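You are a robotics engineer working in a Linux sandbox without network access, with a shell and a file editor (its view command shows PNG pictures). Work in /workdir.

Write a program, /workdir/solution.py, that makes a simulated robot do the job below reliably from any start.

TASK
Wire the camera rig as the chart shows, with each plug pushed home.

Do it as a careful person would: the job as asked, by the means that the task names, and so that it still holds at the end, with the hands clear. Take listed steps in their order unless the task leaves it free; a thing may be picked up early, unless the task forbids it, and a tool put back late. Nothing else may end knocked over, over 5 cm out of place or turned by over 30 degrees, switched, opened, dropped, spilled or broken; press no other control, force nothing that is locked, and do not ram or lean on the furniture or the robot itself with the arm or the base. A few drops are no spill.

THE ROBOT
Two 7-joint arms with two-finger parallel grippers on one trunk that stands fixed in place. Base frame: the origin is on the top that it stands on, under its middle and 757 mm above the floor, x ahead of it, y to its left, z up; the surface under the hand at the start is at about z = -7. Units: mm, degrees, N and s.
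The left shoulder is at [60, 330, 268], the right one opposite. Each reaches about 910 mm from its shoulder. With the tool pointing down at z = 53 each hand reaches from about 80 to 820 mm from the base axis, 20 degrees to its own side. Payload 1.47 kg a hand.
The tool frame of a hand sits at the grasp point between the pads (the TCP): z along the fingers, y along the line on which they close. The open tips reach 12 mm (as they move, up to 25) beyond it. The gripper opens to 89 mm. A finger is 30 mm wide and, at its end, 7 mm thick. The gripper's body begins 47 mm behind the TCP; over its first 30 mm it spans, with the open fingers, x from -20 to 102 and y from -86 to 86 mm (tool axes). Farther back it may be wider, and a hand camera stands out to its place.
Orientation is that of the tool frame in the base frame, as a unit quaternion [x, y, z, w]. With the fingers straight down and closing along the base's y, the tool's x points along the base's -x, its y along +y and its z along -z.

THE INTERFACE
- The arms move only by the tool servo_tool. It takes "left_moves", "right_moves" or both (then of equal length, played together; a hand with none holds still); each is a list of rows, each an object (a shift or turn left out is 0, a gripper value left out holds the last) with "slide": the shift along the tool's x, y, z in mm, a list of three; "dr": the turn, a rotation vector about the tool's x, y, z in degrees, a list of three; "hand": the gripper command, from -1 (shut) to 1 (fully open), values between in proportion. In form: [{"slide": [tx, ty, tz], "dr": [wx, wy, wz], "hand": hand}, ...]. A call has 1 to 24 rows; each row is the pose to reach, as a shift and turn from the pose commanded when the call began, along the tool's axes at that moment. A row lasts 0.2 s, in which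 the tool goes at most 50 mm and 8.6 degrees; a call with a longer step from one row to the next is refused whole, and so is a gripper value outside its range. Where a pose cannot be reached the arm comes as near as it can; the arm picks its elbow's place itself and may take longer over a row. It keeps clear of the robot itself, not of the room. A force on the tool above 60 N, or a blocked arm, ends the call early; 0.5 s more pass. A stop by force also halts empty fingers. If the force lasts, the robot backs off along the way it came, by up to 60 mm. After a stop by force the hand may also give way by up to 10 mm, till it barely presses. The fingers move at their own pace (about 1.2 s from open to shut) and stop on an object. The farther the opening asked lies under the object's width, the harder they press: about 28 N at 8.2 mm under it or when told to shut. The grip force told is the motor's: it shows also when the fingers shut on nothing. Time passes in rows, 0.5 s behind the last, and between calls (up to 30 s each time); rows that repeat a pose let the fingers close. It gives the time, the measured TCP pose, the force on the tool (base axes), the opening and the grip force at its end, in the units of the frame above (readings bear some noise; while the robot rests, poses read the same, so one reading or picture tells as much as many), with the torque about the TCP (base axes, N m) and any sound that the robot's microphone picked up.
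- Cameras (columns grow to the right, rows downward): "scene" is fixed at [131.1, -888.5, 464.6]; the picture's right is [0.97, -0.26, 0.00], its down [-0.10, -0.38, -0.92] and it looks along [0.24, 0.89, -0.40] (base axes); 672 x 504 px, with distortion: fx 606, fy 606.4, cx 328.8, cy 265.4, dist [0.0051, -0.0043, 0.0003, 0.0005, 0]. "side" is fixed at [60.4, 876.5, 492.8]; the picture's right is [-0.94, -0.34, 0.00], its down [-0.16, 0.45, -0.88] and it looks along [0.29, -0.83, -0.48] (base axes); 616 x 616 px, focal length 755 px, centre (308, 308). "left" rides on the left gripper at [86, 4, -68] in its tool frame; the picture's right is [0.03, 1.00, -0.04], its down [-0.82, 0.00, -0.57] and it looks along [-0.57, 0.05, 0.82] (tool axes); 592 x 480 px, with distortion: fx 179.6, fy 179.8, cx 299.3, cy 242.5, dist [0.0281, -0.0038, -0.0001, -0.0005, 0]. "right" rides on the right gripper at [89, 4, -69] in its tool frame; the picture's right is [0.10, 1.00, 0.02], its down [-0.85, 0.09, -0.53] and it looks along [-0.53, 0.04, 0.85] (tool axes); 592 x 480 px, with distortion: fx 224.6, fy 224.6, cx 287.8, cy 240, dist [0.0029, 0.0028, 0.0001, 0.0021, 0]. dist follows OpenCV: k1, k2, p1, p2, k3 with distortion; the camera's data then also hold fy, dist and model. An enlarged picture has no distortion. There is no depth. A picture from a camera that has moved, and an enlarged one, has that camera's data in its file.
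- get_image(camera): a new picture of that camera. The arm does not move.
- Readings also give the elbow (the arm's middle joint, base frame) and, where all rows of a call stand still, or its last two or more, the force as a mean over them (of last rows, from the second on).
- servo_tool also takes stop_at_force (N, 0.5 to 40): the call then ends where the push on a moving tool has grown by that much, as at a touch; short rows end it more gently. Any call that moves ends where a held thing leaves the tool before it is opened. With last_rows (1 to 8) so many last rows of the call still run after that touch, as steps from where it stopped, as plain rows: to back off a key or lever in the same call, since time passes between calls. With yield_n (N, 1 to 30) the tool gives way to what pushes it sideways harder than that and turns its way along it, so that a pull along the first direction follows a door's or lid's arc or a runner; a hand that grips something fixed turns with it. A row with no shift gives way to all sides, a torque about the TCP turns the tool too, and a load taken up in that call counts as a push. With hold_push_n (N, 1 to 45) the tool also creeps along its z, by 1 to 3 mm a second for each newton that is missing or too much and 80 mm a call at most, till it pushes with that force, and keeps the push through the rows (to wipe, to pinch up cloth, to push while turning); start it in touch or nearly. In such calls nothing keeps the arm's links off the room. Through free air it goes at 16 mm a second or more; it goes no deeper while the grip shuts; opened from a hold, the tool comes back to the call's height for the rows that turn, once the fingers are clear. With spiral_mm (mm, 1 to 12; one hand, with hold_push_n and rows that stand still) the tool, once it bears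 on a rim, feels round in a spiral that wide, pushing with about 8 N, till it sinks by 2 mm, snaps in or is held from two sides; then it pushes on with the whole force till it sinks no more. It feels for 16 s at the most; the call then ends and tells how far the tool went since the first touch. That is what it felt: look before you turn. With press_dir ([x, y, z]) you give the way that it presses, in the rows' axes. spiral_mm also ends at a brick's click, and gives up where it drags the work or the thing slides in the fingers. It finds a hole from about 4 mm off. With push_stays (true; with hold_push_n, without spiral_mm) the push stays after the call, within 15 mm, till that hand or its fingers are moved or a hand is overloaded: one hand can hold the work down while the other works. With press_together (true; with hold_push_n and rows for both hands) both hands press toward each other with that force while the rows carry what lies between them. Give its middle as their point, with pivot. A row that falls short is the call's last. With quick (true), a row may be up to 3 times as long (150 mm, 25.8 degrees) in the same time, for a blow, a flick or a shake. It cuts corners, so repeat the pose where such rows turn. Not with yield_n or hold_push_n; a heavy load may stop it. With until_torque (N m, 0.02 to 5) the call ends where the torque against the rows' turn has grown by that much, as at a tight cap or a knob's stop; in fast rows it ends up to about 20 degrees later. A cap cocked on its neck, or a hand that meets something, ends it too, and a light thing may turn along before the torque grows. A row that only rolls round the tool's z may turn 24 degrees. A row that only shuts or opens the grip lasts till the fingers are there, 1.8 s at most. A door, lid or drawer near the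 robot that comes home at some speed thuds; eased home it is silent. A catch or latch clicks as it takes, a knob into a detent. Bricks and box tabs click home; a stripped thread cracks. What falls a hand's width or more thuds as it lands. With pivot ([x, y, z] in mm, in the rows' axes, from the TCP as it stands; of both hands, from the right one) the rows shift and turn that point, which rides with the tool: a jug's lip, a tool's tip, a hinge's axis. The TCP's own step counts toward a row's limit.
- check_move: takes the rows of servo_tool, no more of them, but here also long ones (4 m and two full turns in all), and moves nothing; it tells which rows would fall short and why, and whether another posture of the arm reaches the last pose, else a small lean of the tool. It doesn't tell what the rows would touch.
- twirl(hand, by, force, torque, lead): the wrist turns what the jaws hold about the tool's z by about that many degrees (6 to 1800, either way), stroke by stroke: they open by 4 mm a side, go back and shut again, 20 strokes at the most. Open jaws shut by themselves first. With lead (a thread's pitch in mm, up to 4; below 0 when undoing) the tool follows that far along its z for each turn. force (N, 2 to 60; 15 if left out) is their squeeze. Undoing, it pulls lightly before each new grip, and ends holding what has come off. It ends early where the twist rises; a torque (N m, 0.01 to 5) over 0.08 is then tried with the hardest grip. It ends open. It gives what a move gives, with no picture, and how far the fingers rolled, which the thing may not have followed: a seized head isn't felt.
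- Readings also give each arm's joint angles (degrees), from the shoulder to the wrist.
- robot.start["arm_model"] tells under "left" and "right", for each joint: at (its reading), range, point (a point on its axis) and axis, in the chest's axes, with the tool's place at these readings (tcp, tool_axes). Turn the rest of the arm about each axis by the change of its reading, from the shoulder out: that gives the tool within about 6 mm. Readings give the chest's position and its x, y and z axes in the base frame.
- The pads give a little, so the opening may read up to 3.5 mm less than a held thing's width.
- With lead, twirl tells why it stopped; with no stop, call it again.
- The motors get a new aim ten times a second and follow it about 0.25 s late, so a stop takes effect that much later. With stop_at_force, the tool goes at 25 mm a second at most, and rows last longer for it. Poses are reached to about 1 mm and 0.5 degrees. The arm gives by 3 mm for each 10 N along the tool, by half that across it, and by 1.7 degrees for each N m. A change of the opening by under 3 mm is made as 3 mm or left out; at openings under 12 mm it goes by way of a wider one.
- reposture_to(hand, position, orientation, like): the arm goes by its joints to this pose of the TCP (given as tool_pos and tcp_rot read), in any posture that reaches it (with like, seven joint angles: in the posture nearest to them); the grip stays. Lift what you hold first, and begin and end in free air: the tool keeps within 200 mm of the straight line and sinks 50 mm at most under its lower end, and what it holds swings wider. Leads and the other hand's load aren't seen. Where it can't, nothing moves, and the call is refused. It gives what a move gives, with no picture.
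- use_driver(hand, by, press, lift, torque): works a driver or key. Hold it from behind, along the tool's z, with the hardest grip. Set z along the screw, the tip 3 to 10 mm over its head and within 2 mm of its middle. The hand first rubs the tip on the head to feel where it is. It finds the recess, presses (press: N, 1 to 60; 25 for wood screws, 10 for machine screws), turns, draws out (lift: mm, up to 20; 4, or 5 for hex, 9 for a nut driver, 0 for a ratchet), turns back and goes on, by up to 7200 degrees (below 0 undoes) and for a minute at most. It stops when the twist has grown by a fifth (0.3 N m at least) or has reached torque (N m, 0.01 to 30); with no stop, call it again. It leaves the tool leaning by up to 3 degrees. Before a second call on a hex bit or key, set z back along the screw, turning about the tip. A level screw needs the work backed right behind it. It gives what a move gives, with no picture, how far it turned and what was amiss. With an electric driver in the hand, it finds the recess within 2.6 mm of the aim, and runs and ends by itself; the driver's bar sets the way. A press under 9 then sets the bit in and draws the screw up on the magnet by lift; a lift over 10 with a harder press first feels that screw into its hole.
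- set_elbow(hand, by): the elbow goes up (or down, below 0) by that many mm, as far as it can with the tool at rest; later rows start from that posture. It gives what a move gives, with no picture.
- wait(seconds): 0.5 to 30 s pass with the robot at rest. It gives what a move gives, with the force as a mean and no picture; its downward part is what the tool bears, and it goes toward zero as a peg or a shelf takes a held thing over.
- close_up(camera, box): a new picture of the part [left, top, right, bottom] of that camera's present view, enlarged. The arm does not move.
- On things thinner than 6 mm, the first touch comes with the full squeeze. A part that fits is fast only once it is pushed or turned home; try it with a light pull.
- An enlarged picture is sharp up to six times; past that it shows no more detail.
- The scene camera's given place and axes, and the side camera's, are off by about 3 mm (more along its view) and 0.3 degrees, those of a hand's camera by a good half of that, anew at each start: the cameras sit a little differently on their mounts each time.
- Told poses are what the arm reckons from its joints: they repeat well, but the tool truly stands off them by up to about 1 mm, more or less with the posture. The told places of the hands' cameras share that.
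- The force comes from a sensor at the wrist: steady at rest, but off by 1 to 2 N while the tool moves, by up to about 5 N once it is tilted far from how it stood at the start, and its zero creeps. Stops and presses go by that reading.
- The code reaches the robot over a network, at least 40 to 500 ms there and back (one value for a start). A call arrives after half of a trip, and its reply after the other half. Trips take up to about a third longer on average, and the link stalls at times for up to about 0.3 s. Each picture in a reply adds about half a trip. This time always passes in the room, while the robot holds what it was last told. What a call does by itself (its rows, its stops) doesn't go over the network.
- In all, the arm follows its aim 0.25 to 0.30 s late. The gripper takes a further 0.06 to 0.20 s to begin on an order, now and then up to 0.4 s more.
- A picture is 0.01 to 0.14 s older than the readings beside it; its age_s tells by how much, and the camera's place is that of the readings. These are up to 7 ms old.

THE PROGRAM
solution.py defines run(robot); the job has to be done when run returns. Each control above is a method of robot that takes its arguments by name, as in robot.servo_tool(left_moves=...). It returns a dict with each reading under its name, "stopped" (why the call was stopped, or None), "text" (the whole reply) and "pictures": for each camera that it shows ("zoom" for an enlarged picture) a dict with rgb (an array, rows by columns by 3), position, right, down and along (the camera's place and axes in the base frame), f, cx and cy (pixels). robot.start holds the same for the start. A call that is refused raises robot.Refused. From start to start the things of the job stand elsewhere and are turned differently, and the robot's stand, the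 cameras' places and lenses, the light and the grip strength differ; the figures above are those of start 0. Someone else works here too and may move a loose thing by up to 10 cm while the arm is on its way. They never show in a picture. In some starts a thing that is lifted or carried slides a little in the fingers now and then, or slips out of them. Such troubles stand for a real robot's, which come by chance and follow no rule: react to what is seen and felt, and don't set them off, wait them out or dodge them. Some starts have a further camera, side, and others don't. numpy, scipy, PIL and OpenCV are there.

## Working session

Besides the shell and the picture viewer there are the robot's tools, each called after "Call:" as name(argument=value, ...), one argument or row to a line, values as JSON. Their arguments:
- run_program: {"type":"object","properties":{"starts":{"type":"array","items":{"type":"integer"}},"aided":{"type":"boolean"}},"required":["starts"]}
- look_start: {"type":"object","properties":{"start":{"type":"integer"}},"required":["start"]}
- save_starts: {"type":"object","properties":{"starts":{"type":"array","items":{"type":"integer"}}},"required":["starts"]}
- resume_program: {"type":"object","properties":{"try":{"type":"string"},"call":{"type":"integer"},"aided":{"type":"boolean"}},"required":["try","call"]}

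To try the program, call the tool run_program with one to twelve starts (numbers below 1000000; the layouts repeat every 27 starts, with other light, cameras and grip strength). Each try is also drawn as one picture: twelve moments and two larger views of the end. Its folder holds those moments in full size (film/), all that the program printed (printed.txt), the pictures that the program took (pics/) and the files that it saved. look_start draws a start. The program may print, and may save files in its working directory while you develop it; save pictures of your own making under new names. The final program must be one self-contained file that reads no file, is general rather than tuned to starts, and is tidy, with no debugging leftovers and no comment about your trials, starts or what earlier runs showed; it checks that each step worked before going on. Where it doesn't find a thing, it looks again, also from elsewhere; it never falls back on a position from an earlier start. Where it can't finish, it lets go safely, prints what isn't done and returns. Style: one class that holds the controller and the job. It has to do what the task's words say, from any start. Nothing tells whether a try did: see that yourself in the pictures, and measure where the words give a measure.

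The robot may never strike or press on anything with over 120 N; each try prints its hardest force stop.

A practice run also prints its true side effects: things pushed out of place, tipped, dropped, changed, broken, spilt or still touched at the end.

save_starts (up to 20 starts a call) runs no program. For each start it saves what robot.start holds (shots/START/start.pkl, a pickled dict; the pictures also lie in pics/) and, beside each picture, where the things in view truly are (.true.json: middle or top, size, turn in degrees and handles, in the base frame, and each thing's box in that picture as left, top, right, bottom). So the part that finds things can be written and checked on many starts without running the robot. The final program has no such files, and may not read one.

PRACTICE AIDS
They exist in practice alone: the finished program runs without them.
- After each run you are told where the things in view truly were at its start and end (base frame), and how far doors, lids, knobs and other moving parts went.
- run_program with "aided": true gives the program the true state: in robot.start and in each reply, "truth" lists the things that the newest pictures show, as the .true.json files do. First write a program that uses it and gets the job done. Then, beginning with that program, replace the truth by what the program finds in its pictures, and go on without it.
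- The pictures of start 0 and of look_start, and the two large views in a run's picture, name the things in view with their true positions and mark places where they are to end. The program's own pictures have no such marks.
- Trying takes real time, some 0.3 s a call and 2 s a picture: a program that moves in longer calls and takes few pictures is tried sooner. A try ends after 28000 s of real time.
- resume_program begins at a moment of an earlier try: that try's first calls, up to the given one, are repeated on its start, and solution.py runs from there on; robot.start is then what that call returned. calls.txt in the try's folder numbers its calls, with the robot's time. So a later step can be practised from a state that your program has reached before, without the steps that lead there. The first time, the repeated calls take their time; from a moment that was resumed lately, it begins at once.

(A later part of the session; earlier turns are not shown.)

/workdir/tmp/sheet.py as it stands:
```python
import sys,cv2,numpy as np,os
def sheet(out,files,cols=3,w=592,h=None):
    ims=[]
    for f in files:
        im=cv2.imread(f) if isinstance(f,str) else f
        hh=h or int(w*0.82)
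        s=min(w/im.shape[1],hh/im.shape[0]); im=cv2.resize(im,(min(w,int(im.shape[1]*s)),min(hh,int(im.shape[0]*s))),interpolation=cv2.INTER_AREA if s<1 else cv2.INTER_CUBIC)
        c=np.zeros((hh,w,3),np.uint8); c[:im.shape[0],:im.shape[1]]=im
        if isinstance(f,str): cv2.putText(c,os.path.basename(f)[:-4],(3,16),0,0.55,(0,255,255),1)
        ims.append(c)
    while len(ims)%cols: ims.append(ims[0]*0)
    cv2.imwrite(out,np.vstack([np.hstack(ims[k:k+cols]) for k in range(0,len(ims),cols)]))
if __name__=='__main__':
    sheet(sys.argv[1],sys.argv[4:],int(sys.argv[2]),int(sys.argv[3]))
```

```bash
cd /workdir && cat tmp/dev.py tmp/t10.py tmp/base.py && cat solution.py | tail -n 200
```

```text
import sys,time,glob,os,pickle,json; sys.path.insert(0,'/workdir/tmp'); sys.path.insert(0,'/workdir/src')
import numpy as np, cv2
from sheet import sheet
np.set_printoptions(precision=2,suppress=True,linewidth=200)
for f in sorted(glob.glob('/workdir/src/[a-c]_*.py')): exec(compile(open(f).read(),f,'exec'))
BGR={'red':(0,0,255),'blue':(255,80,0),'black':(200,0,200),'green':(0,220,0),'white':(255,255,255),'yellow':(0,230,255)}
def old(e):
    v=e['view']; return Record(rgb=v['rgb'],position=v['pos'],axes=v['axes'],focal=np.diag(v['K'])[:2],centre=v['K'][:2,2],dist=v['dist'],tcp=e['pose'][0],tool=e['pose'][1])
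def olddata(run): return pickle.load(open(run+'/data.pkl','rb'))
def up(im): return np.ascontiguousarray(im.transpose(1,0,2)[::-1,::-1])
def drawplan(plan,plugs=(),labels=False):
    im=np.clip(plan.rgb[:,:,::-1]*(110/plan.rgb.mean()),0,255).astype(np.uint8).copy()
    if labels:
        im=np.clip(sum(plan.shares[c][...,None]*np.array(BGR[c]) for c in BGR)+40*plan.seen[...,None],0,255).astype(np.uint8).copy()
    for p in plugs:
        k=PLUGS[p.colour]; w=k.width/2
        o=np.array([[16+k.pin,0],[16,0],[16,w],[-16,w],[-16,-w],[16,-w],[16,0]])
        q=cells(plan,placed(np.array([[*p.middle[:2],p.yaw]]),o))[0]
        cv2.polylines(im,[(q*16).astype(np.int32)],False,(255,255,0),1,cv2.LINE_AA,4)
    return im
exec(open('/workdir/tmp/dev.py').read())
ims=[];ims2=[]
for run in sorted(glob.glob('/workdir/runs/004*')):
    d=olddata(run); D=d['D']; o,yaw=D[2]['rig']
    X={e['hand']:mount_error(old(e),e['width']) for e in D if e['tag']=='fing'}
    print({h:x is None for h,x in X.items()}); X={h:np.zeros(6) if x is None else x for h,x in X.items()}
    t=time.time(); F=fit_ports([remount(old(e),X['left']) for e in D if e['tag']=='ctl' and e['hand']=='left'],o,yaw); o=F.places.mean(0)-33*UP; yaw=F.yaw
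    def is_mat(p): return (((p-o)@turn(yaw))[...,0]<-3)&((p[...,0]>150)|((abs(abs(p[...,1])-330)>90)&(p[...,0]>70)))
    for e in D:
        v=remount(old(e),X[e['hand']])
        if e['tag']=='over':
            t=time.time()
            plan=make_plan(v,o+6.3*UP,yaw,(-400,0),(-150,560) if e['hand']=='left' else (-560,150),1.0,is_mat)
            P=[p for c in PLUGS for p in find_plugs(plan,c,F.scale)]
            print(run[-1],round(time.time()-t,1),' '.join(f'{p.colour[:3]} {p.score:.2f}' for p in P))
            if e['hand']=='right': ims+=[up(drawplan(plan,P)),up(drawplan(plan,(),True))]
        if e['tag']=='plug':
            T=e['truth']; c=T['name'].split()[0]; m=np.array(T['centre'])+turn(T['yaw']+90)[:,0]*F.scale*(10.3-PLUGS[c].pin)/2; m[2]=o[2]+6.3
            plan=make_plan(v,m,yaw,(-55,55),(-55,55),0.5,is_mat)
            P=[p for k in PLUGS for p in find_plugs(plan,k,F.scale)]
            p=min((p for p in P if p.colour==c),key=lambda p:np.linalg.norm(p.middle-m))
            print('   ',c[:3],((p.middle-m)@turn(p.yaw))[:2].round(1),round(wrap(p.yaw-T['yaw']-90)),round(p.score,2),end='')
            if c in('black','white') and len(ims2)<48: ims2+=[up(drawplan(plan,P)),up(drawplan(plan,(),True))]
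    print()
sheet('/workdir/tmp/a.png',ims,4,480,272); sheet('/workdir/tmp/b.png',ims2,12,160,160)
cv2.imwrite('/workdir/tmp/a.png',np.vstack([cv2.imread('/workdir/tmp/a.png'),cv2.imread('/workdir/tmp/b.png')]))
import numpy as np, cv2, pickle
from scipy.spatial.transform import Rotation as Rot

DOWN = np.array([[-1.0, 0, 0], [0, 1, 0], [0, 0, -1]])

def attitude(yaw=0.0, pitch=0.0, roll=0.0):
    """Tool axes: fingers down, turned by yaw about the vertical, tips swung ahead by pitch."""
    return Rot.from_euler("ZYX", [yaw, -pitch, roll], degrees=True).as_matrix() @ DOWN

class View:
    def __init__(self, pic):
        self.rgb = np.asarray(pic["rgb"])
        self.pos = np.array(pic["position"], float)
        self.axes = np.array([pic["right"], pic["down"], pic["along"]], float)
        self.K = np.array([[pic["f"], 0, pic["cx"]], [0, pic.get("fy", pic["f"]), pic["cy"]], [0, 0, 1.0]])
        self.dist = np.array(pic.get("dist", np.zeros(5)), float)
    def project(self, pts):
        c = (np.asarray(pts, float) - self.pos) @ self.axes.T
        z = np.maximum(c[..., 2], 1e-3)
        x, y = np.clip(c[..., 0] / z, -2.2, 2.2), np.clip(c[..., 1] / z, -2.2, 2.2)
        k1, k2, p1, p2, k3 = self.dist
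        r = x * x + y * y
        g = 1 + r * (k1 + r * (k2 + r * k3))
        u = x * g + 2 * p1 * x * y + p2 * (r + 2 * x * x)
        v = y * g + p1 * (r + 2 * y * y) + 2 * p2 * x * y
        return np.stack([u * self.K[0, 0] + self.K[0, 2], v * self.K[1, 1] + self.K[1, 2]], -1)
    def rays(self, px):
        px = np.asarray(px, float)
        n = cv2.undistortPoints(px.reshape(-1, 1, 2), self.K, self.dist).reshape(-1, 2)
        d = np.c_[n, np.ones(len(n))] @ self.axes
        return (d / np.linalg.norm(d, axis=1, keepdims=True)).reshape(px.shape[:-1] + (3,))
    def on_level(self, px, z):
        d = self.rays(px)
        return self.pos + d * ((z - self.pos[2]) / d[..., 2:3])

class Base:
    def __init__(self, robot):
        self.robot = robot
        self.state = robot.start
        self.log = []
    def pose(self, hand):
        return np.array(self.state[hand + "_tool_pos"], float), Rot.from_quat(self.state[hand + "_tcp_rot"]).as_matrix()
    def move(self, hand, pos=None, rot=None, grip=None, step=45, hold=0, **kw):
        p, R = self.pose(hand)
        pos = p if pos is None else np.asarray(pos, float)
        rot = R if rot is None else rot
        d = R.T @ (pos - p)
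        w = Rot.from_matrix(R.T @ rot).as_rotvec(degrees=True)
        n = int(max(1, np.ceil(np.linalg.norm(d) / step), np.ceil(np.linalg.norm(w) / 8)))
        n = min(n, 24-hold)
        rows = [{"slide": (d * min(k,n) / n).tolist(), "dr": (w * min(k,n) / n).tolist()} for k in range(1, n + 1+hold)]
        if grip is not None:
            for r in rows: r["hand"] = float(np.clip(grip/44.5-1,-1,1))
        self.state = self.robot.servo_tool(**{hand + "_moves": rows}, **kw)
        return self.state
    def show(self, tag, hand):
        s=self.state
        print(tag, s['time'], s[hand+'_tool_pos'], s[hand+'_tcp_rot'], 'F',s[hand+'_ft_force'], 'M',s[hand+'_moment'], 'w',s[hand+'_gripper_width'], s[hand+'_gripper_force'], s['stopped'], list(s['pictures']))
    def zoom(self, cam, box):
        r = self.robot.close_up(camera=cam, box=[int(round(b)) for b in box])
        return View(r['pictures']['zoom'])
    def look(self, cam):
        r = self.robot.get_image(camera=cam)
        return View(r['pictures'][cam])

def sample(view, pts, free=None):
    m = view.project(pts).astype(np.float32)
    h, w = view.rgb.shape[:2]
    ok = (m[..., 0] > 1) & (m[..., 0] < w - 2) & (m[..., 1] > 1) & (m[..., 1] < h - 2)
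    if free is not None:
        p, R = free
        d = (pts - view.pos) @ R
        c = (view.pos - p) @ R
        ok &= d[..., 0] * (22 - c[2]) > (19 - c[0]) * d[..., 2]
    return cv2.remap(view.rgb.astype(np.float32), m[..., 0], m[..., 1], cv2.INTER_LINEAR), ok

def rough_rig(views):
    best = (-1e9,)
    res = 3.0
    for yaw in np.arange(-21, 21.1, 1.0):
        R = Rot.from_euler('z', yaw, degrees=True).as_matrix()
        a, b = np.meshgrid(np.arange(300, 700, res), np.arange(-600, 600, res), indexing='ij')
        pts = np.stack([a, b, 0 * a + 63], -1) @ R.T
        tot = np.zeros(a.shape, np.float32); cnt = tot.copy()
        for v, free in views:
            im, ok = sample(v, pts, free)
            if ok.sum() < 100: continue
            L = np.log(im.mean(-1) + 5); L -= np.median(L[ok])
            tot += L * ok; cnt += ok
        L = tot / np.maximum(cnt, 1)
        def box(da, db, ha, hb):
            f = cv2.blur(L, (int(2 * hb / res) | 1, int(2 * ha / res) | 1))
            return np.roll(f, (-int(round(da / res)), -int(round(db / res))), (0, 1))
        s = 0.3*box(-35, 0, 10, 130) + 0.3*box(85, 0, 10, 130) - box(33, 0, 33, 128) + 0.3*(box(35, 200, 35, 37) + box(35, -200, 35, 37)) - 0.1*(box(85, 200, 10, 37)+box(85, -200, 10, 37))
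        s[:15] = s[-35:] = -9; s[:, :90] = s[:, -90:] = -9
        k = np.unravel_index(np.argmax(s), s.shape)
        if s[k] > best[0]: best = (float(s[k]), pts[k], yaw)
    return best

def move_both(b, goals):
    plans={}; n=1
    for hand,(pos,rot) in goals.items():
        p,R=b.pose(hand); d=R.T@(np.array(pos,float)-p); w=Rot.from_matrix(R.T@rot).as_rotvec(degrees=True)
        plans[hand]=(d,w); n=int(max(n,np.ceil(np.linalg.norm(d)/45),np.ceil(np.linalg.norm(w)/8)))
    b.state=b.robot.servo_tool(**{h+'_moves':[{'slide':(d*k/n).tolist(),'dr':(w*k/n).tolist()} for k in range(1,n+1)] for h,(d,w) in plans.items()})

def cam_now(b,hand):
    import copy
    s=b.robot.start; v=View(s['pictures'][hand])
    if not hasattr(b,'mount'): b.mount={}
    p0,R0=np.array(s[hand+'_tool_pos']),Rot.from_quat(s[hand+'_tcp_rot']).as_matrix()
    p,R=b.pose(hand)
    v.pos=p+R@R0.T@(v.pos-p0); v.axes=v.axes@R0@R.T
    return v

def zoom_on(b,hand,pts):
    v=cam_now(b,hand); m=v.project(pts); lo=np.maximum(m.min(0),0); hi=np.minimum(m.max(0),[591,479])
    return b.zoom(hand,[lo[0],lo[1],hi[0],hi[1]])

# opening (width, height, round)
HOLES = {'red': (6.35, 6.35, True), 'blue': (12, 4.5, False), 'black': (5.5, 5.5, True), 'green': (11.7, 8, False), 'white': (12, 4.5, False), 'yellow': (3.5, 3.5, True)}
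ORDER = list(HOLES)
CTL = dict(zip(ORDER, (105, 63, 21, -21, -63, -105)))
DEV = dict(zip(ORDER, (390, 295, 200, -200, -295, -390)))

def socket_template(colour, dark, res):
    w, h, rnd = HOLES[colour]
    n, m = int((w / 2 + 4) / res), int((h / 2 + 4) / res)
    u, z = np.meshgrid(np.arange(-n, n + 1) * res, np.arange(-m, m + 1) * res)
    d = np.hypot(u, z) - w / 2 if rnd else np.maximum(abs(u) - w / 2, abs(z) - h / 2)
    d=d-0.38
    step = lambda x: 0.5 + 0.5 * np.tanh(x / 0.35)
    t = step(d) - 0.85 * step(d - 0.7) if dark else 0.8 * step(d) + 0.2 * step(d - 0.7)
    return t.astype(np.float32)

def peak(score):
    i, j = np.unravel_index(np.argmax(score[1:-1,1:-1]), score[1:-1,1:-1].shape); i+=1; j+=1
    def sub(a, b, c): return float(np.clip(0.5 * (a - c) / min(a - 2 * b + c, -1e-9),-1,1))
    return i + sub(*score[i - 1:i + 2, j]), j + sub(*score[i, j - 1:j + 2]), float(score[i, j])

def find_socket(view, at, R, colour, dark, reach=5.0, res=0.2):
    t = socket_template(colour, dark, res)
    k = int(reach / res)
    n, m = t.shape[1] // 2 + k, t.shape[0] // 2 + k
    u, z = np.meshgrid(np.arange(-n, n + 1) * res, np.arange(-m, m + 1) * res)
    im, ok = sample(view, at + np.stack([0 * u, u, z], -1) @ R.T)
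    g = im.mean(-1) if dark else im.max(-1)
    i, j, s = peak(cv2.matchTemplate(g, t, cv2.TM_CCOEFF_NORMED))
    return at + R @ [0, (j - k) * res, (i - k) * res], s

def find_row(view, at, R):
    res=0.4
    u, z = np.meshgrid(np.arange(-160, 160, res), np.arange(-35, 35, res))
    im, ok = sample(view, at + np.stack([0 * u, u, z], -1) @ R.T)
    g=im.mean(-1); maps={}
    for c in ORDER:
        t=socket_template(c,True,res)
        s=cv2.matchTemplate(g,t,cv2.TM_CCOEFF_NORMED)
        s=np.pad(s,((t.shape[0]//2,)*2,(t.shape[1]//2,)*2))*ok
        maps[c]=cv2.dilate(s,np.ones((5,5)))
    best=(-9,)
    for sc in np.arange(0.88,1.125,0.01):
        for tilt in np.arange(-0.05,0.051,0.01):
            tot=sum(np.roll(maps[c],(-int(round(CTL[c]*tilt/res)),-int(round(CTL[c]*sc/res))),(0,1)) for c in ORDER)
            k=np.unravel_index(np.argmax(tot),tot.shape)
            if tot[k]>best[0]: best=(tot[k],u[k],z[k],sc,tilt)
    s,u0,z0,sc,tilt=best
    return {c:find_socket(view,at+R@[0,u0+sc*CTL[c],z0+tilt*CTL[c]],R,c,True,2.5) for c in ORDER}

def meet(rays):
    A=np.zeros((3,3));b=np.zeros(3)
    for o,p in rays:
        d=(p-o)/np.linalg.norm(p-o); M=np.eye(3)-np.outer(d,d); A+=M; b+=M@o
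    x=np.linalg.solve(A,b)
    return x,max(np.linalg.norm(np.cross(x-o,p-o))/np.linalg.norm(p-o) for o,p in rays)

from scipy.optimize import least_squares
from scipy import ndimage as ndi
FING=np.array([15.0,51.5,9.66,10.65,-15.47])
def finger_edges(width,F=FING):
    half=width/2; pts=[];out=[]
    for sg in(-1,1):
        for z in np.linspace(-3,7,8): pts.append([F[0],sg*(half+F[1]-44.4),z]); out.append([0,sg,0])
        for y in np.linspace(3.6,6,5): pts.append([F[0],sg*(half+y),F[2]]); out.append([0,0,1])
        for x in np.linspace(-9,9,10): pts.append([x,sg*half,F[3]]); out.append([0,-sg,0])
        for z in np.linspace(-14,4,8): pts.append([F[4],sg*half,z]); out.append([0,-sg,0])
    return np.array(pts),np.array(out,float)

def shifted(v,R,x):
    import copy
    w=copy.copy(v); w.pos=v.pos+R@x[:3]; w.axes=v.axes@Rot.from_rotvec(R@x[3:6],degrees=True).as_matrix().T; return w

def calibrate(v,pose,width,F=FING,obs=False):
    p,R=pose; pts,out=finger_edges(width,F); pts=p+pts@R.T; out=out@R.T
    L=cv2.GaussianBlur(np.log(v.rgb.astype(np.float32).mean(-1)+20),(0,0),0.7)
    def at(w,P):
        m=w.project(P); return ndi.map_coordinates(L,[m[...,1],m[...,0]],order=1,mode='nearest')
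    g=np.stack(np.meshgrid(*[np.arange(-6,6.1,0.75)]*3),-1).reshape(-1,1,3)
    P=pts-g@R.T
    sc=np.minimum(at(v,P+0.8*out)-at(v,P-0.8*out),0.7).mean(1)
    x=np.r_[g[np.argmax(sc),0],0,0,0]
    for reach in(1.5,0.8):
        w=shifted(v,R,x); t=np.arange(-reach,reach+.01,0.05)
        prof=np.exp(at(w,pts[:,None]+t[:,None]*out[:,None])); gr=ndi.gaussian_filter1d(prof,3,axis=1,order=1,mode='nearest')
        seen=w.project(pts+t[gr.argmax(1)][:,None]*out)
        along=w.project(pts+along_of(len(pts))@R.T)-w.project(pts); n=along[:,::-1]*[1,-1]; n/=np.linalg.norm(n,axis=1,keepdims=True)
        f=lambda x: np.r_[((shifted(v,R,x).project(pts)-seen)*n).sum(1)/0.4,x[:3]/2,x[3:]/0.2]
        x=least_squares(f,x,loss='soft_l1').x
    if obs: return x,seen,n
    return x,np.median(abs(f(x)[:-6]))*0.4
def along_of(n):
    return np.array(([[0,0,1]]*8+[[0,1,0]]*5+[[1,0,0]]*10+[[0,0,1]]*8)*2,float)

def fit_row(V,o,yaw):
    cen=np.array([o[0],o[1],29.]); sc=1; U=np.array([CTL[c] for c in ORDER])
    for it in range(3):
        R=Rot.from_euler('z',yaw,degrees=True).as_matrix()*sc
        F=[find_row(v,cen,R) if it==0 else {c:find_socket(v,cen+R@[0,CTL[c],0],R,c,True,3) for c in ORDER} for v in V]
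        X=np.array([meet([(v.pos,f[c][0]) for v,f in zip(V,F)])[0] for c in ORDER])
        cen=X.mean(0); e=U@(X-cen)/(U@U); sc=np.linalg.norm(e); yaw=np.degrees(np.arctan2(-e[0],e[1]))
    return cen,yaw,sc,np.degrees(e[2]),min(f[c][1] for f in F for c in ORDER)

PIN={'red':29.2,'blue':9,'black':9.5,'green':13,'white':9,'yellow':13.5}
def Rz(a): return Rot.from_euler('z',a,degrees=True).as_matrix()
def setup(b,keep):
    move_both(b,{'left':([440,180,350],attitude(0,10)),'right':([440,-180,350],attitude(0,10))})
    views=[(b.look(h),b.pose(h)) for h in('left','right')]
    s,o,yaw=rough_rig(views); o[2]=0
    R=Rz(yaw); W=lambda p: o+np.array(p,float)@R.T
    move_both(b,{'left':(W([-160,240,200]),attitude(yaw,-20)),'right':(W([-160,-240,200]),attitude(yaw,-20))})
    X={};RIG={}
    for h in('left','right'):
        p,Rt=b.pose(h)
        v=keep('fing',h,zoom_on(b,h,p+np.array([[x,y,z] for x in(-17,17) for y in(-56,56) for z in(-20,16)])@Rt.T))
        X[h],_=calibrate(v,(p,Rt),b.state[h+'_gripper_width'])
    for h,sg in (('left',1),('right',-1)):
        oth='left' if h=='right' else 'right'
        move_both(b,{h:(W([-70,-sg*45,95]),attitude(yaw,20)),oth:(W([-130,-sg*400,250]),attitude(yaw,0))})
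        V=[shifted(zoom_on(b,h,W([[0,u,z] for u in(-130,130) for z in(10,60)])),b.pose(h)[1],X[h])]
        b.move(h,W([-70,sg*65,95]),attitude(yaw,20))
        V+=[shifted(zoom_on(b,h,W([[0,u,z] for u in(-130,130) for z in(10,60)])),b.pose(h)[1],X[h])]
        RIG[h]=fit_row(V,o,yaw)
    return X,RIG
    for yaw in np.arange(-21, 21.1, 1.0):
        R = Rot.from_euler('z', yaw, degrees=True).as_matrix()
        a, b = np.meshgrid(np.arange(300, 700, res), np.arange(-600, 600, res), indexing='ij')
        pts = np.stack([a, b, 0 * a + 63], -1) @ R.T
        tot = np.zeros(a.shape, np.float32); cnt = tot.copy()
        for v, free in views:
            im, ok = sample(v, pts, free)
            if ok.sum() < 100: continue
            L = np.log(im.mean(-1) + 5); L -= np.median(L[ok])
            tot += L * ok; cnt += ok
        L = tot / np.maximum(cnt, 1)
        def box(da, db, ha, hb):
            f = cv2.blur(L, (int(2 * hb / res) | 1, int(2 * ha / res) | 1))
            return np.roll(f, (-int(round(da / res)), -int(round(db / res))), (0, 1))
        s = 0.3*box(-35, 0, 10, 130) + 0.3*box(85, 0, 10, 130) - box(33, 0, 33, 128) + 0.3*(box(35, 200, 35, 37) + box(35, -200, 35, 37)) - 0.1*(box(85, 200, 10, 37)+box(85, -200, 10, 37))
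        s[:15] = s[-35:] = -9; s[:, :90] = s[:, -90:] = -9
        k = np.unravel_index(np.argmax(s), s.shape)
        if s[k] > best[0]: best = (float(s[k]), pts[k], yaw)
    return best

def move_both(b, goals):
    plans={}; n=1
    for hand,(pos,rot) in goals.items():
        p,R=b.pose(hand); d=R.T@(np.array(pos,float)-p); w=Rot.from_matrix(R.T@rot).as_rotvec(degrees=True)
        plans[hand]=(d,w); n=int(max(n,np.ceil(np.linalg.norm(d)/45),np.ceil(np.linalg.norm(w)/8)))
    b.state=b.robot.servo_tool(**{h+'_moves':[{'slide':(d*k/n).tolist(),'dr':(w*k/n).tolist()} for k in range(1,n+1)] for h,(d,w) in plans.items()})

def cam_now(b,hand):
    import copy
    s=b.robot.start; v=View(s['pictures'][hand])
    if not hasattr(b,'mount'): b.mount={}
    p0,R0=np.array(s[hand+'_tool_pos']),Rot.from_quat(s[hand+'_tcp_rot']).as_matrix()
    p,R=b.pose(hand)
    v.pos=p+R@R0.T@(v.pos-p0); v.axes=v.axes@R0@R.T
    return v

def zoom_on(b,hand,pts):
    v=cam_now(b,hand); m=v.project(pts); lo=np.maximum(m.min(0),0); hi=np.minimum(m.max(0),[591,479])
    return b.zoom(hand,[lo[0],lo[1],hi[0],hi[1]])

# opening (width, height, round)
HOLES = {'red': (6.35, 6.35, True), 'blue': (12, 4.5, False), 'black': (5.5, 5.5, True), 'green': (11.7, 8, False), 'white': (12, 4.5, False), 'yellow': (3.5, 3.5, True)}
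ORDER = list(HOLES)
CTL = dict(zip(ORDER, (105, 63, 21, -21, -63, -105)))
DEV = dict(zip(ORDER, (390, 295, 200, -200, -295, -390)))

def socket_template(colour, dark, res):
    w, h, rnd = HOLES[colour]
    n, m = int((w / 2 + 4) / res), int((h / 2 + 4) / res)
    u, z = np.meshgrid(np.arange(-n, n + 1) * res, np.arange(-m, m + 1) * res)
    d = np.hypot(u, z) - w / 2 if rnd else np.maximum(abs(u) - w / 2, abs(z) - h / 2)
    d=d-0.38
    step = lambda x: 0.5 + 0.5 * np.tanh(x / 0.35)
    t = step(d) - 0.85 * step(d - 0.7) if dark else 0.8 * step(d) + 0.2 * step(d - 0.7)
    return t.astype(np.float32)

def peak(score):
    i, j = np.unravel_index(np.argmax(score[1:-1,1:-1]), score[1:-1,1:-1].shape); i+=1; j+=1
    def sub(a, b, c): return float(np.clip(0.5 * (a - c) / min(a - 2 * b + c, -1e-9),-1,1))
    return i + sub(*score[i - 1:i + 2, j]), j + sub(*score[i, j - 1:j + 2]), float(score[i, j])

def find_socket(view, at, R, colour, dark, reach=5.0, res=0.2):
    t = socket_template(colour, dark, res)
    k = int(reach / res)
    n, m = t.shape[1] // 2 + k, t.shape[0] // 2 + k
    u, z = np.meshgrid(np.arange(-n, n + 1) * res, np.arange(-m, m + 1) * res)
    im, ok = sample(view, at + np.stack([0 * u, u, z], -1) @ R.T)
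    g = im.mean(-1) if dark else im.max(-1)
    i, j, s = peak(cv2.matchTemplate(g, t, cv2.TM_CCOEFF_NORMED))
    return at + R @ [0, (j - k) * res, (i - k) * res], s

def find_row(view, at, R):
    res=0.4
    u, z = np.meshgrid(np.arange(-160, 160, res), np.arange(-35, 35, res))
    im, ok = sample(view, at + np.stack([0 * u, u, z], -1) @ R.T)
    g=im.mean(-1); maps={}
    for c in ORDER:
        t=socket_template(c,True,res)
        s=cv2.matchTemplate(g,t,cv2.TM_CCOEFF_NORMED)
        s=np.pad(s,((t.shape[0]//2,)*2,(t.shape[1]//2,)*2))*ok
        maps[c]=cv2.dilate(s,np.ones((5,5)))
    best=(-9,)
    for sc in np.arange(0.88,1.125,0.01):
        for tilt in np.arange(-0.05,0.051,0.01):
            tot=sum(np.roll(maps[c],(-int(round(CTL[c]*tilt/res)),-int(round(CTL[c]*sc/res))),(0,1)) for c in ORDER)
            k=np.unravel_index(np.argmax(tot),tot.shape)
            if tot[k]>best[0]: best=(tot[k],u[k],z[k],sc,tilt)
    s,u0,z0,sc,tilt=best
    return {c:find_socket(view,at+R@[0,u0+sc*CTL[c],z0+tilt*CTL[c]],R,c,True,2.5) for c in ORDER}

def meet(rays):
    A=np.zeros((3,3));b=np.zeros(3)
    for o,p in rays:
        d=(p-o)/np.linalg.norm(p-o); M=np.eye(3)-np.outer(d,d); A+=M; b+=M@o
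    x=np.linalg.solve(A,b)
    return x,max(np.linalg.norm(np.cross(x-o,p-o))/np.linalg.norm(p-o) for o,p in rays)

from scipy.optimize import least_squares
from scipy import ndimage as ndi
FING=np.array([15.0,51.5,9.66,10.65,-15.47])
def finger_edges(width,F=FING):
    half=width/2; pts=[];out=[]
    for sg in(-1,1):
        for z in np.linspace(-3,7,8): pts.append([F[0],sg*(half+F[1]-44.4),z]); out.append([0,sg,0])
        for y in np.linspace(3.6,6,5): pts.append([F[0],sg*(half+y),F[2]]); out.append([0,0,1])
        for x in np.linspace(-9,9,10): pts.append([x,sg*half,F[3]]); out.append([0,-sg,0])
        for z in np.linspace(-14,4,8): pts.append([F[4],sg*half,z]); out.append([0,-sg,0])
    return np.array(pts),np.array(out,float)

def shifted(v,R,x):
    import copy
    w=copy.copy(v); w.pos=v.pos+R@x[:3]; w.axes=v.axes@Rot.from_rotvec(R@x[3:6],degrees=True).as_matrix().T; return w

def calibrate(v,pose,width,F=FING,obs=False):
    p,R=pose; pts,out=finger_edges(width,F); pts=p+pts@R.T; out=out@R.T
    L=cv2.GaussianBlur(np.log(v.rgb.astype(np.float32).mean(-1)+20),(0,0),0.7)
    def at(w,P):
        m=w.project(P); return ndi.map_coordinates(L,[m[...,1],m[...,0]],order=1,mode='nearest')
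    g=np.stack(np.meshgrid(*[np.arange(-6,6.1,0.75)]*3),-1).reshape(-1,1,3)
    P=pts-g@R.T
    sc=np.minimum(at(v,P+0.8*out)-at(v,P-0.8*out),0.7).mean(1)
    x=np.r_[g[np.argmax(sc),0],0,0,0]
    for reach in(1.5,0.8):
        w=shifted(v,R,x); t=np.arange(-reach,reach+.01,0.05)
        prof=np.exp(at(w,pts[:,None]+t[:,None]*out[:,None])); gr=ndi.gaussian_filter1d(prof,3,axis=1,order=1,mode='nearest')
        seen=w.project(pts+t[gr.argmax(1)][:,None]*out)
        along=w.project(pts+along_of(len(pts))@R.T)-w.project(pts); n=along[:,::-1]*[1,-1]; n/=np.linalg.norm(n,axis=1,keepdims=True)
        f=lambda x: np.r_[((shifted(v,R,x).project(pts)-seen)*n).sum(1)/0.4,x[:3]/2,x[3:]/0.2]
        x=least_squares(f,x,loss='soft_l1').x
    if obs: return x,seen,n
    return x,np.median(abs(f(x)[:-6]))*0.4
def along_of(n):
    return np.array(([[0,0,1]]*8+[[0,1,0]]*5+[[1,0,0]]*10+[[0,0,1]]*8)*2,float)

def fit_row(V,o,yaw):
    cen=np.array([o[0],o[1],29.]); sc=1; U=np.array([CTL[c] for c in ORDER])
    for it in range(3):
        R=Rot.from_euler('z',yaw,degrees=True).as_matrix()*sc
        F=[find_row(v,cen,R) if it==0 else {c:find_socket(v,cen+R@[0,CTL[c],0],R,c,True,3) for c in ORDER} for v in V]
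        X=np.array([meet([(v.pos,f[c][0]) for v,f in zip(V,F)])[0] for c in ORDER])
        cen=X.mean(0); e=U@(X-cen)/(U@U); sc=np.linalg.norm(e); yaw=np.degrees(np.arctan2(-e[0],e[1]))
    return cen,yaw,sc,np.degrees(e[2]),min(f[c][1] for f in F for c in ORDER)

PIN={'red':29.2,'blue':9,'black':9.5,'green':13,'white':9,'yellow':13.5}
def Rz(a): return Rot.from_euler('z',a,degrees=True).as_matrix()
def setup(b,keep):
    move_both(b,{'left':([440,180,350],attitude(0,10)),'right':([440,-180,350],attitude(0,10))})
    views=[(b.look(h),b.pose(h)) for h in('left','right')]
    s,o,yaw=rough_rig(views); o[2]=0
    R=Rz(yaw); W=lambda p: o+np.array(p,float)@R.T
    move_both(b,{'left':(W([-160,240,200]),attitude(yaw,-20)),'right':(W([-160,-240,200]),attitude(yaw,-20))})
    X={};RIG={}
    for h in('left','right'):
        p,Rt=b.pose(h)
        v=keep('fing',h,zoom_on(b,h,p+np.array([[x,y,z] for x in(-17,17) for y in(-56,56) for z in(-20,16)])@Rt.T))
        X[h],_=calibrate(v,(p,Rt),b.state[h+'_gripper_width'])
    for h,sg in (('left',1),('right',-1)):
        oth='left' if h=='right' else 'right'
        move_both(b,{h:(W([-70,-sg*45,95]),attitude(yaw,20)),oth:(W([-130,-sg*400,250]),attitude(yaw,0))})
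        V=[shifted(zoom_on(b,h,W([[0,u,z] for u in(-130,130) for z in(10,60)])),b.pose(h)[1],X[h])]
        b.move(h,W([-70,sg*65,95]),attitude(yaw,20))
        V+=[shifted(zoom_on(b,h,W([[0,u,z] for u in(-130,130) for z in(10,60)])),b.pose(h)[1],X[h])]
        RIG[h]=fit_row(V,o,yaw)
    return X,RIG

def run(robot):
    b=Base(robot); LOG=open('log.txt','w')
    def log(*a): print(*a,file=LOG,flush=True)
    np.set_printoptions(precision=1,suppress=True)
    move_both(b,{'left':([400,450,300],attitude(20,0)),'right':([350,-250,120],attitude(0,0))})
    def rows(h,goals):
        p,R=b.pose(h)
        return [{'slide':(R.T@(np.array(q)-p)).tolist(),'dr':Rot.from_matrix(R.T@Q).as_rotvec(degrees=True).tolist()} for q,Q in goals]
    r=robot.check_move(right_moves=rows('right',[([260,-220,80],attitude(0)),([260,-220,20],attitude(0))])); log(r)
    r=robot.check_move(right_moves=rows('right',[([360,-420,80],attitude(70)),([360,-420,20],attitude(70))])); log(r)
    r=robot.check_move(right_moves=rows('right',[([360,-220,80],attitude(0)),([360,-220,20],attitude(0))])); log(r)
    import re
    for pitch in (0,-20):
      for rad in (170,200,230,260,290,350,450,600,700) if pitch==0 else (140,170,200,230):
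        out=[]
        for dl in (-70,-55,-40,-20,10,60,130):
            a=20; q=np.array([60,-330,0])+Rz(a)[:,0]*rad
            r=robot.check_move(right_moves=rows('right',[(q+[0,0,80],attitude(a-dl,pitch)),(q+[0,0,20],attitude(a-dl,pitch))]))
            out.append(r['text'])
        pickle.dump(out,open(f'chk_{pitch}_{rad}.pkl','wb'))
    def st(t): log(t,b.state['time'],b.pose('right')[0],b.state['right_joint angles'],b.state['right_elbow'],[l for l in b.state['text'].split('\n')[17:] if not l.startswith('chest')])
    st('a')
    b.move('right',[380,-440,80],attitude(20)); st('b')
    b.move('right',[380,-440,80],attitude(60)); st('c')
    b.move('right',[380,-200,80],attitude(0)); st('d')
    b.move('right',[300,-200,200],attitude(0)); st('e')
    b.state=robot.reposture_to(hand='right',position=[330,-400,200],orientation=Rot.from_matrix(attitude(40)).as_quat().tolist(),like=[-10,-30,0,30,0,60,130]); st('rep')
    b.move('right',[380,-100,80],attitude(0)); st('f')
    b.move('right',[300,-200,200],attitude(0)); st('g')
    b.state=robot.reposture_to(hand='right',position=[330,-300,200],orientation=Rot.from_matrix(attitude(-20)).as_quat().tolist(),like=[10,-30,0,30,0,60,-150]); st('rep')
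    b.state=robot.reposture_to(hand='left',position=[330,300,200],orientation=Rot.from_matrix(attitude(20)).as_quat().tolist(),like=[10,-30,0,130,0,60,-150]); log(b.state['left_joint angles'],b.state['time'])
    b.move('right',[380,-250,45],attitude(4.5),grip=22,hold=5); st('h')
    v=View(robot.start['pictures']['scene']); c=v.project([380,-250,110]); b.zoom('scene',[c[0]-130,c[1]-110,c[0]+130,c[1]+110])
    b.move('right',[340,-250,45],attitude(-100)); st('i')
    c=v.project([340,-250,110]); b.zoom('scene',[c[0]-130,c[1]-110,c[0]+130,c[1]+110])
```

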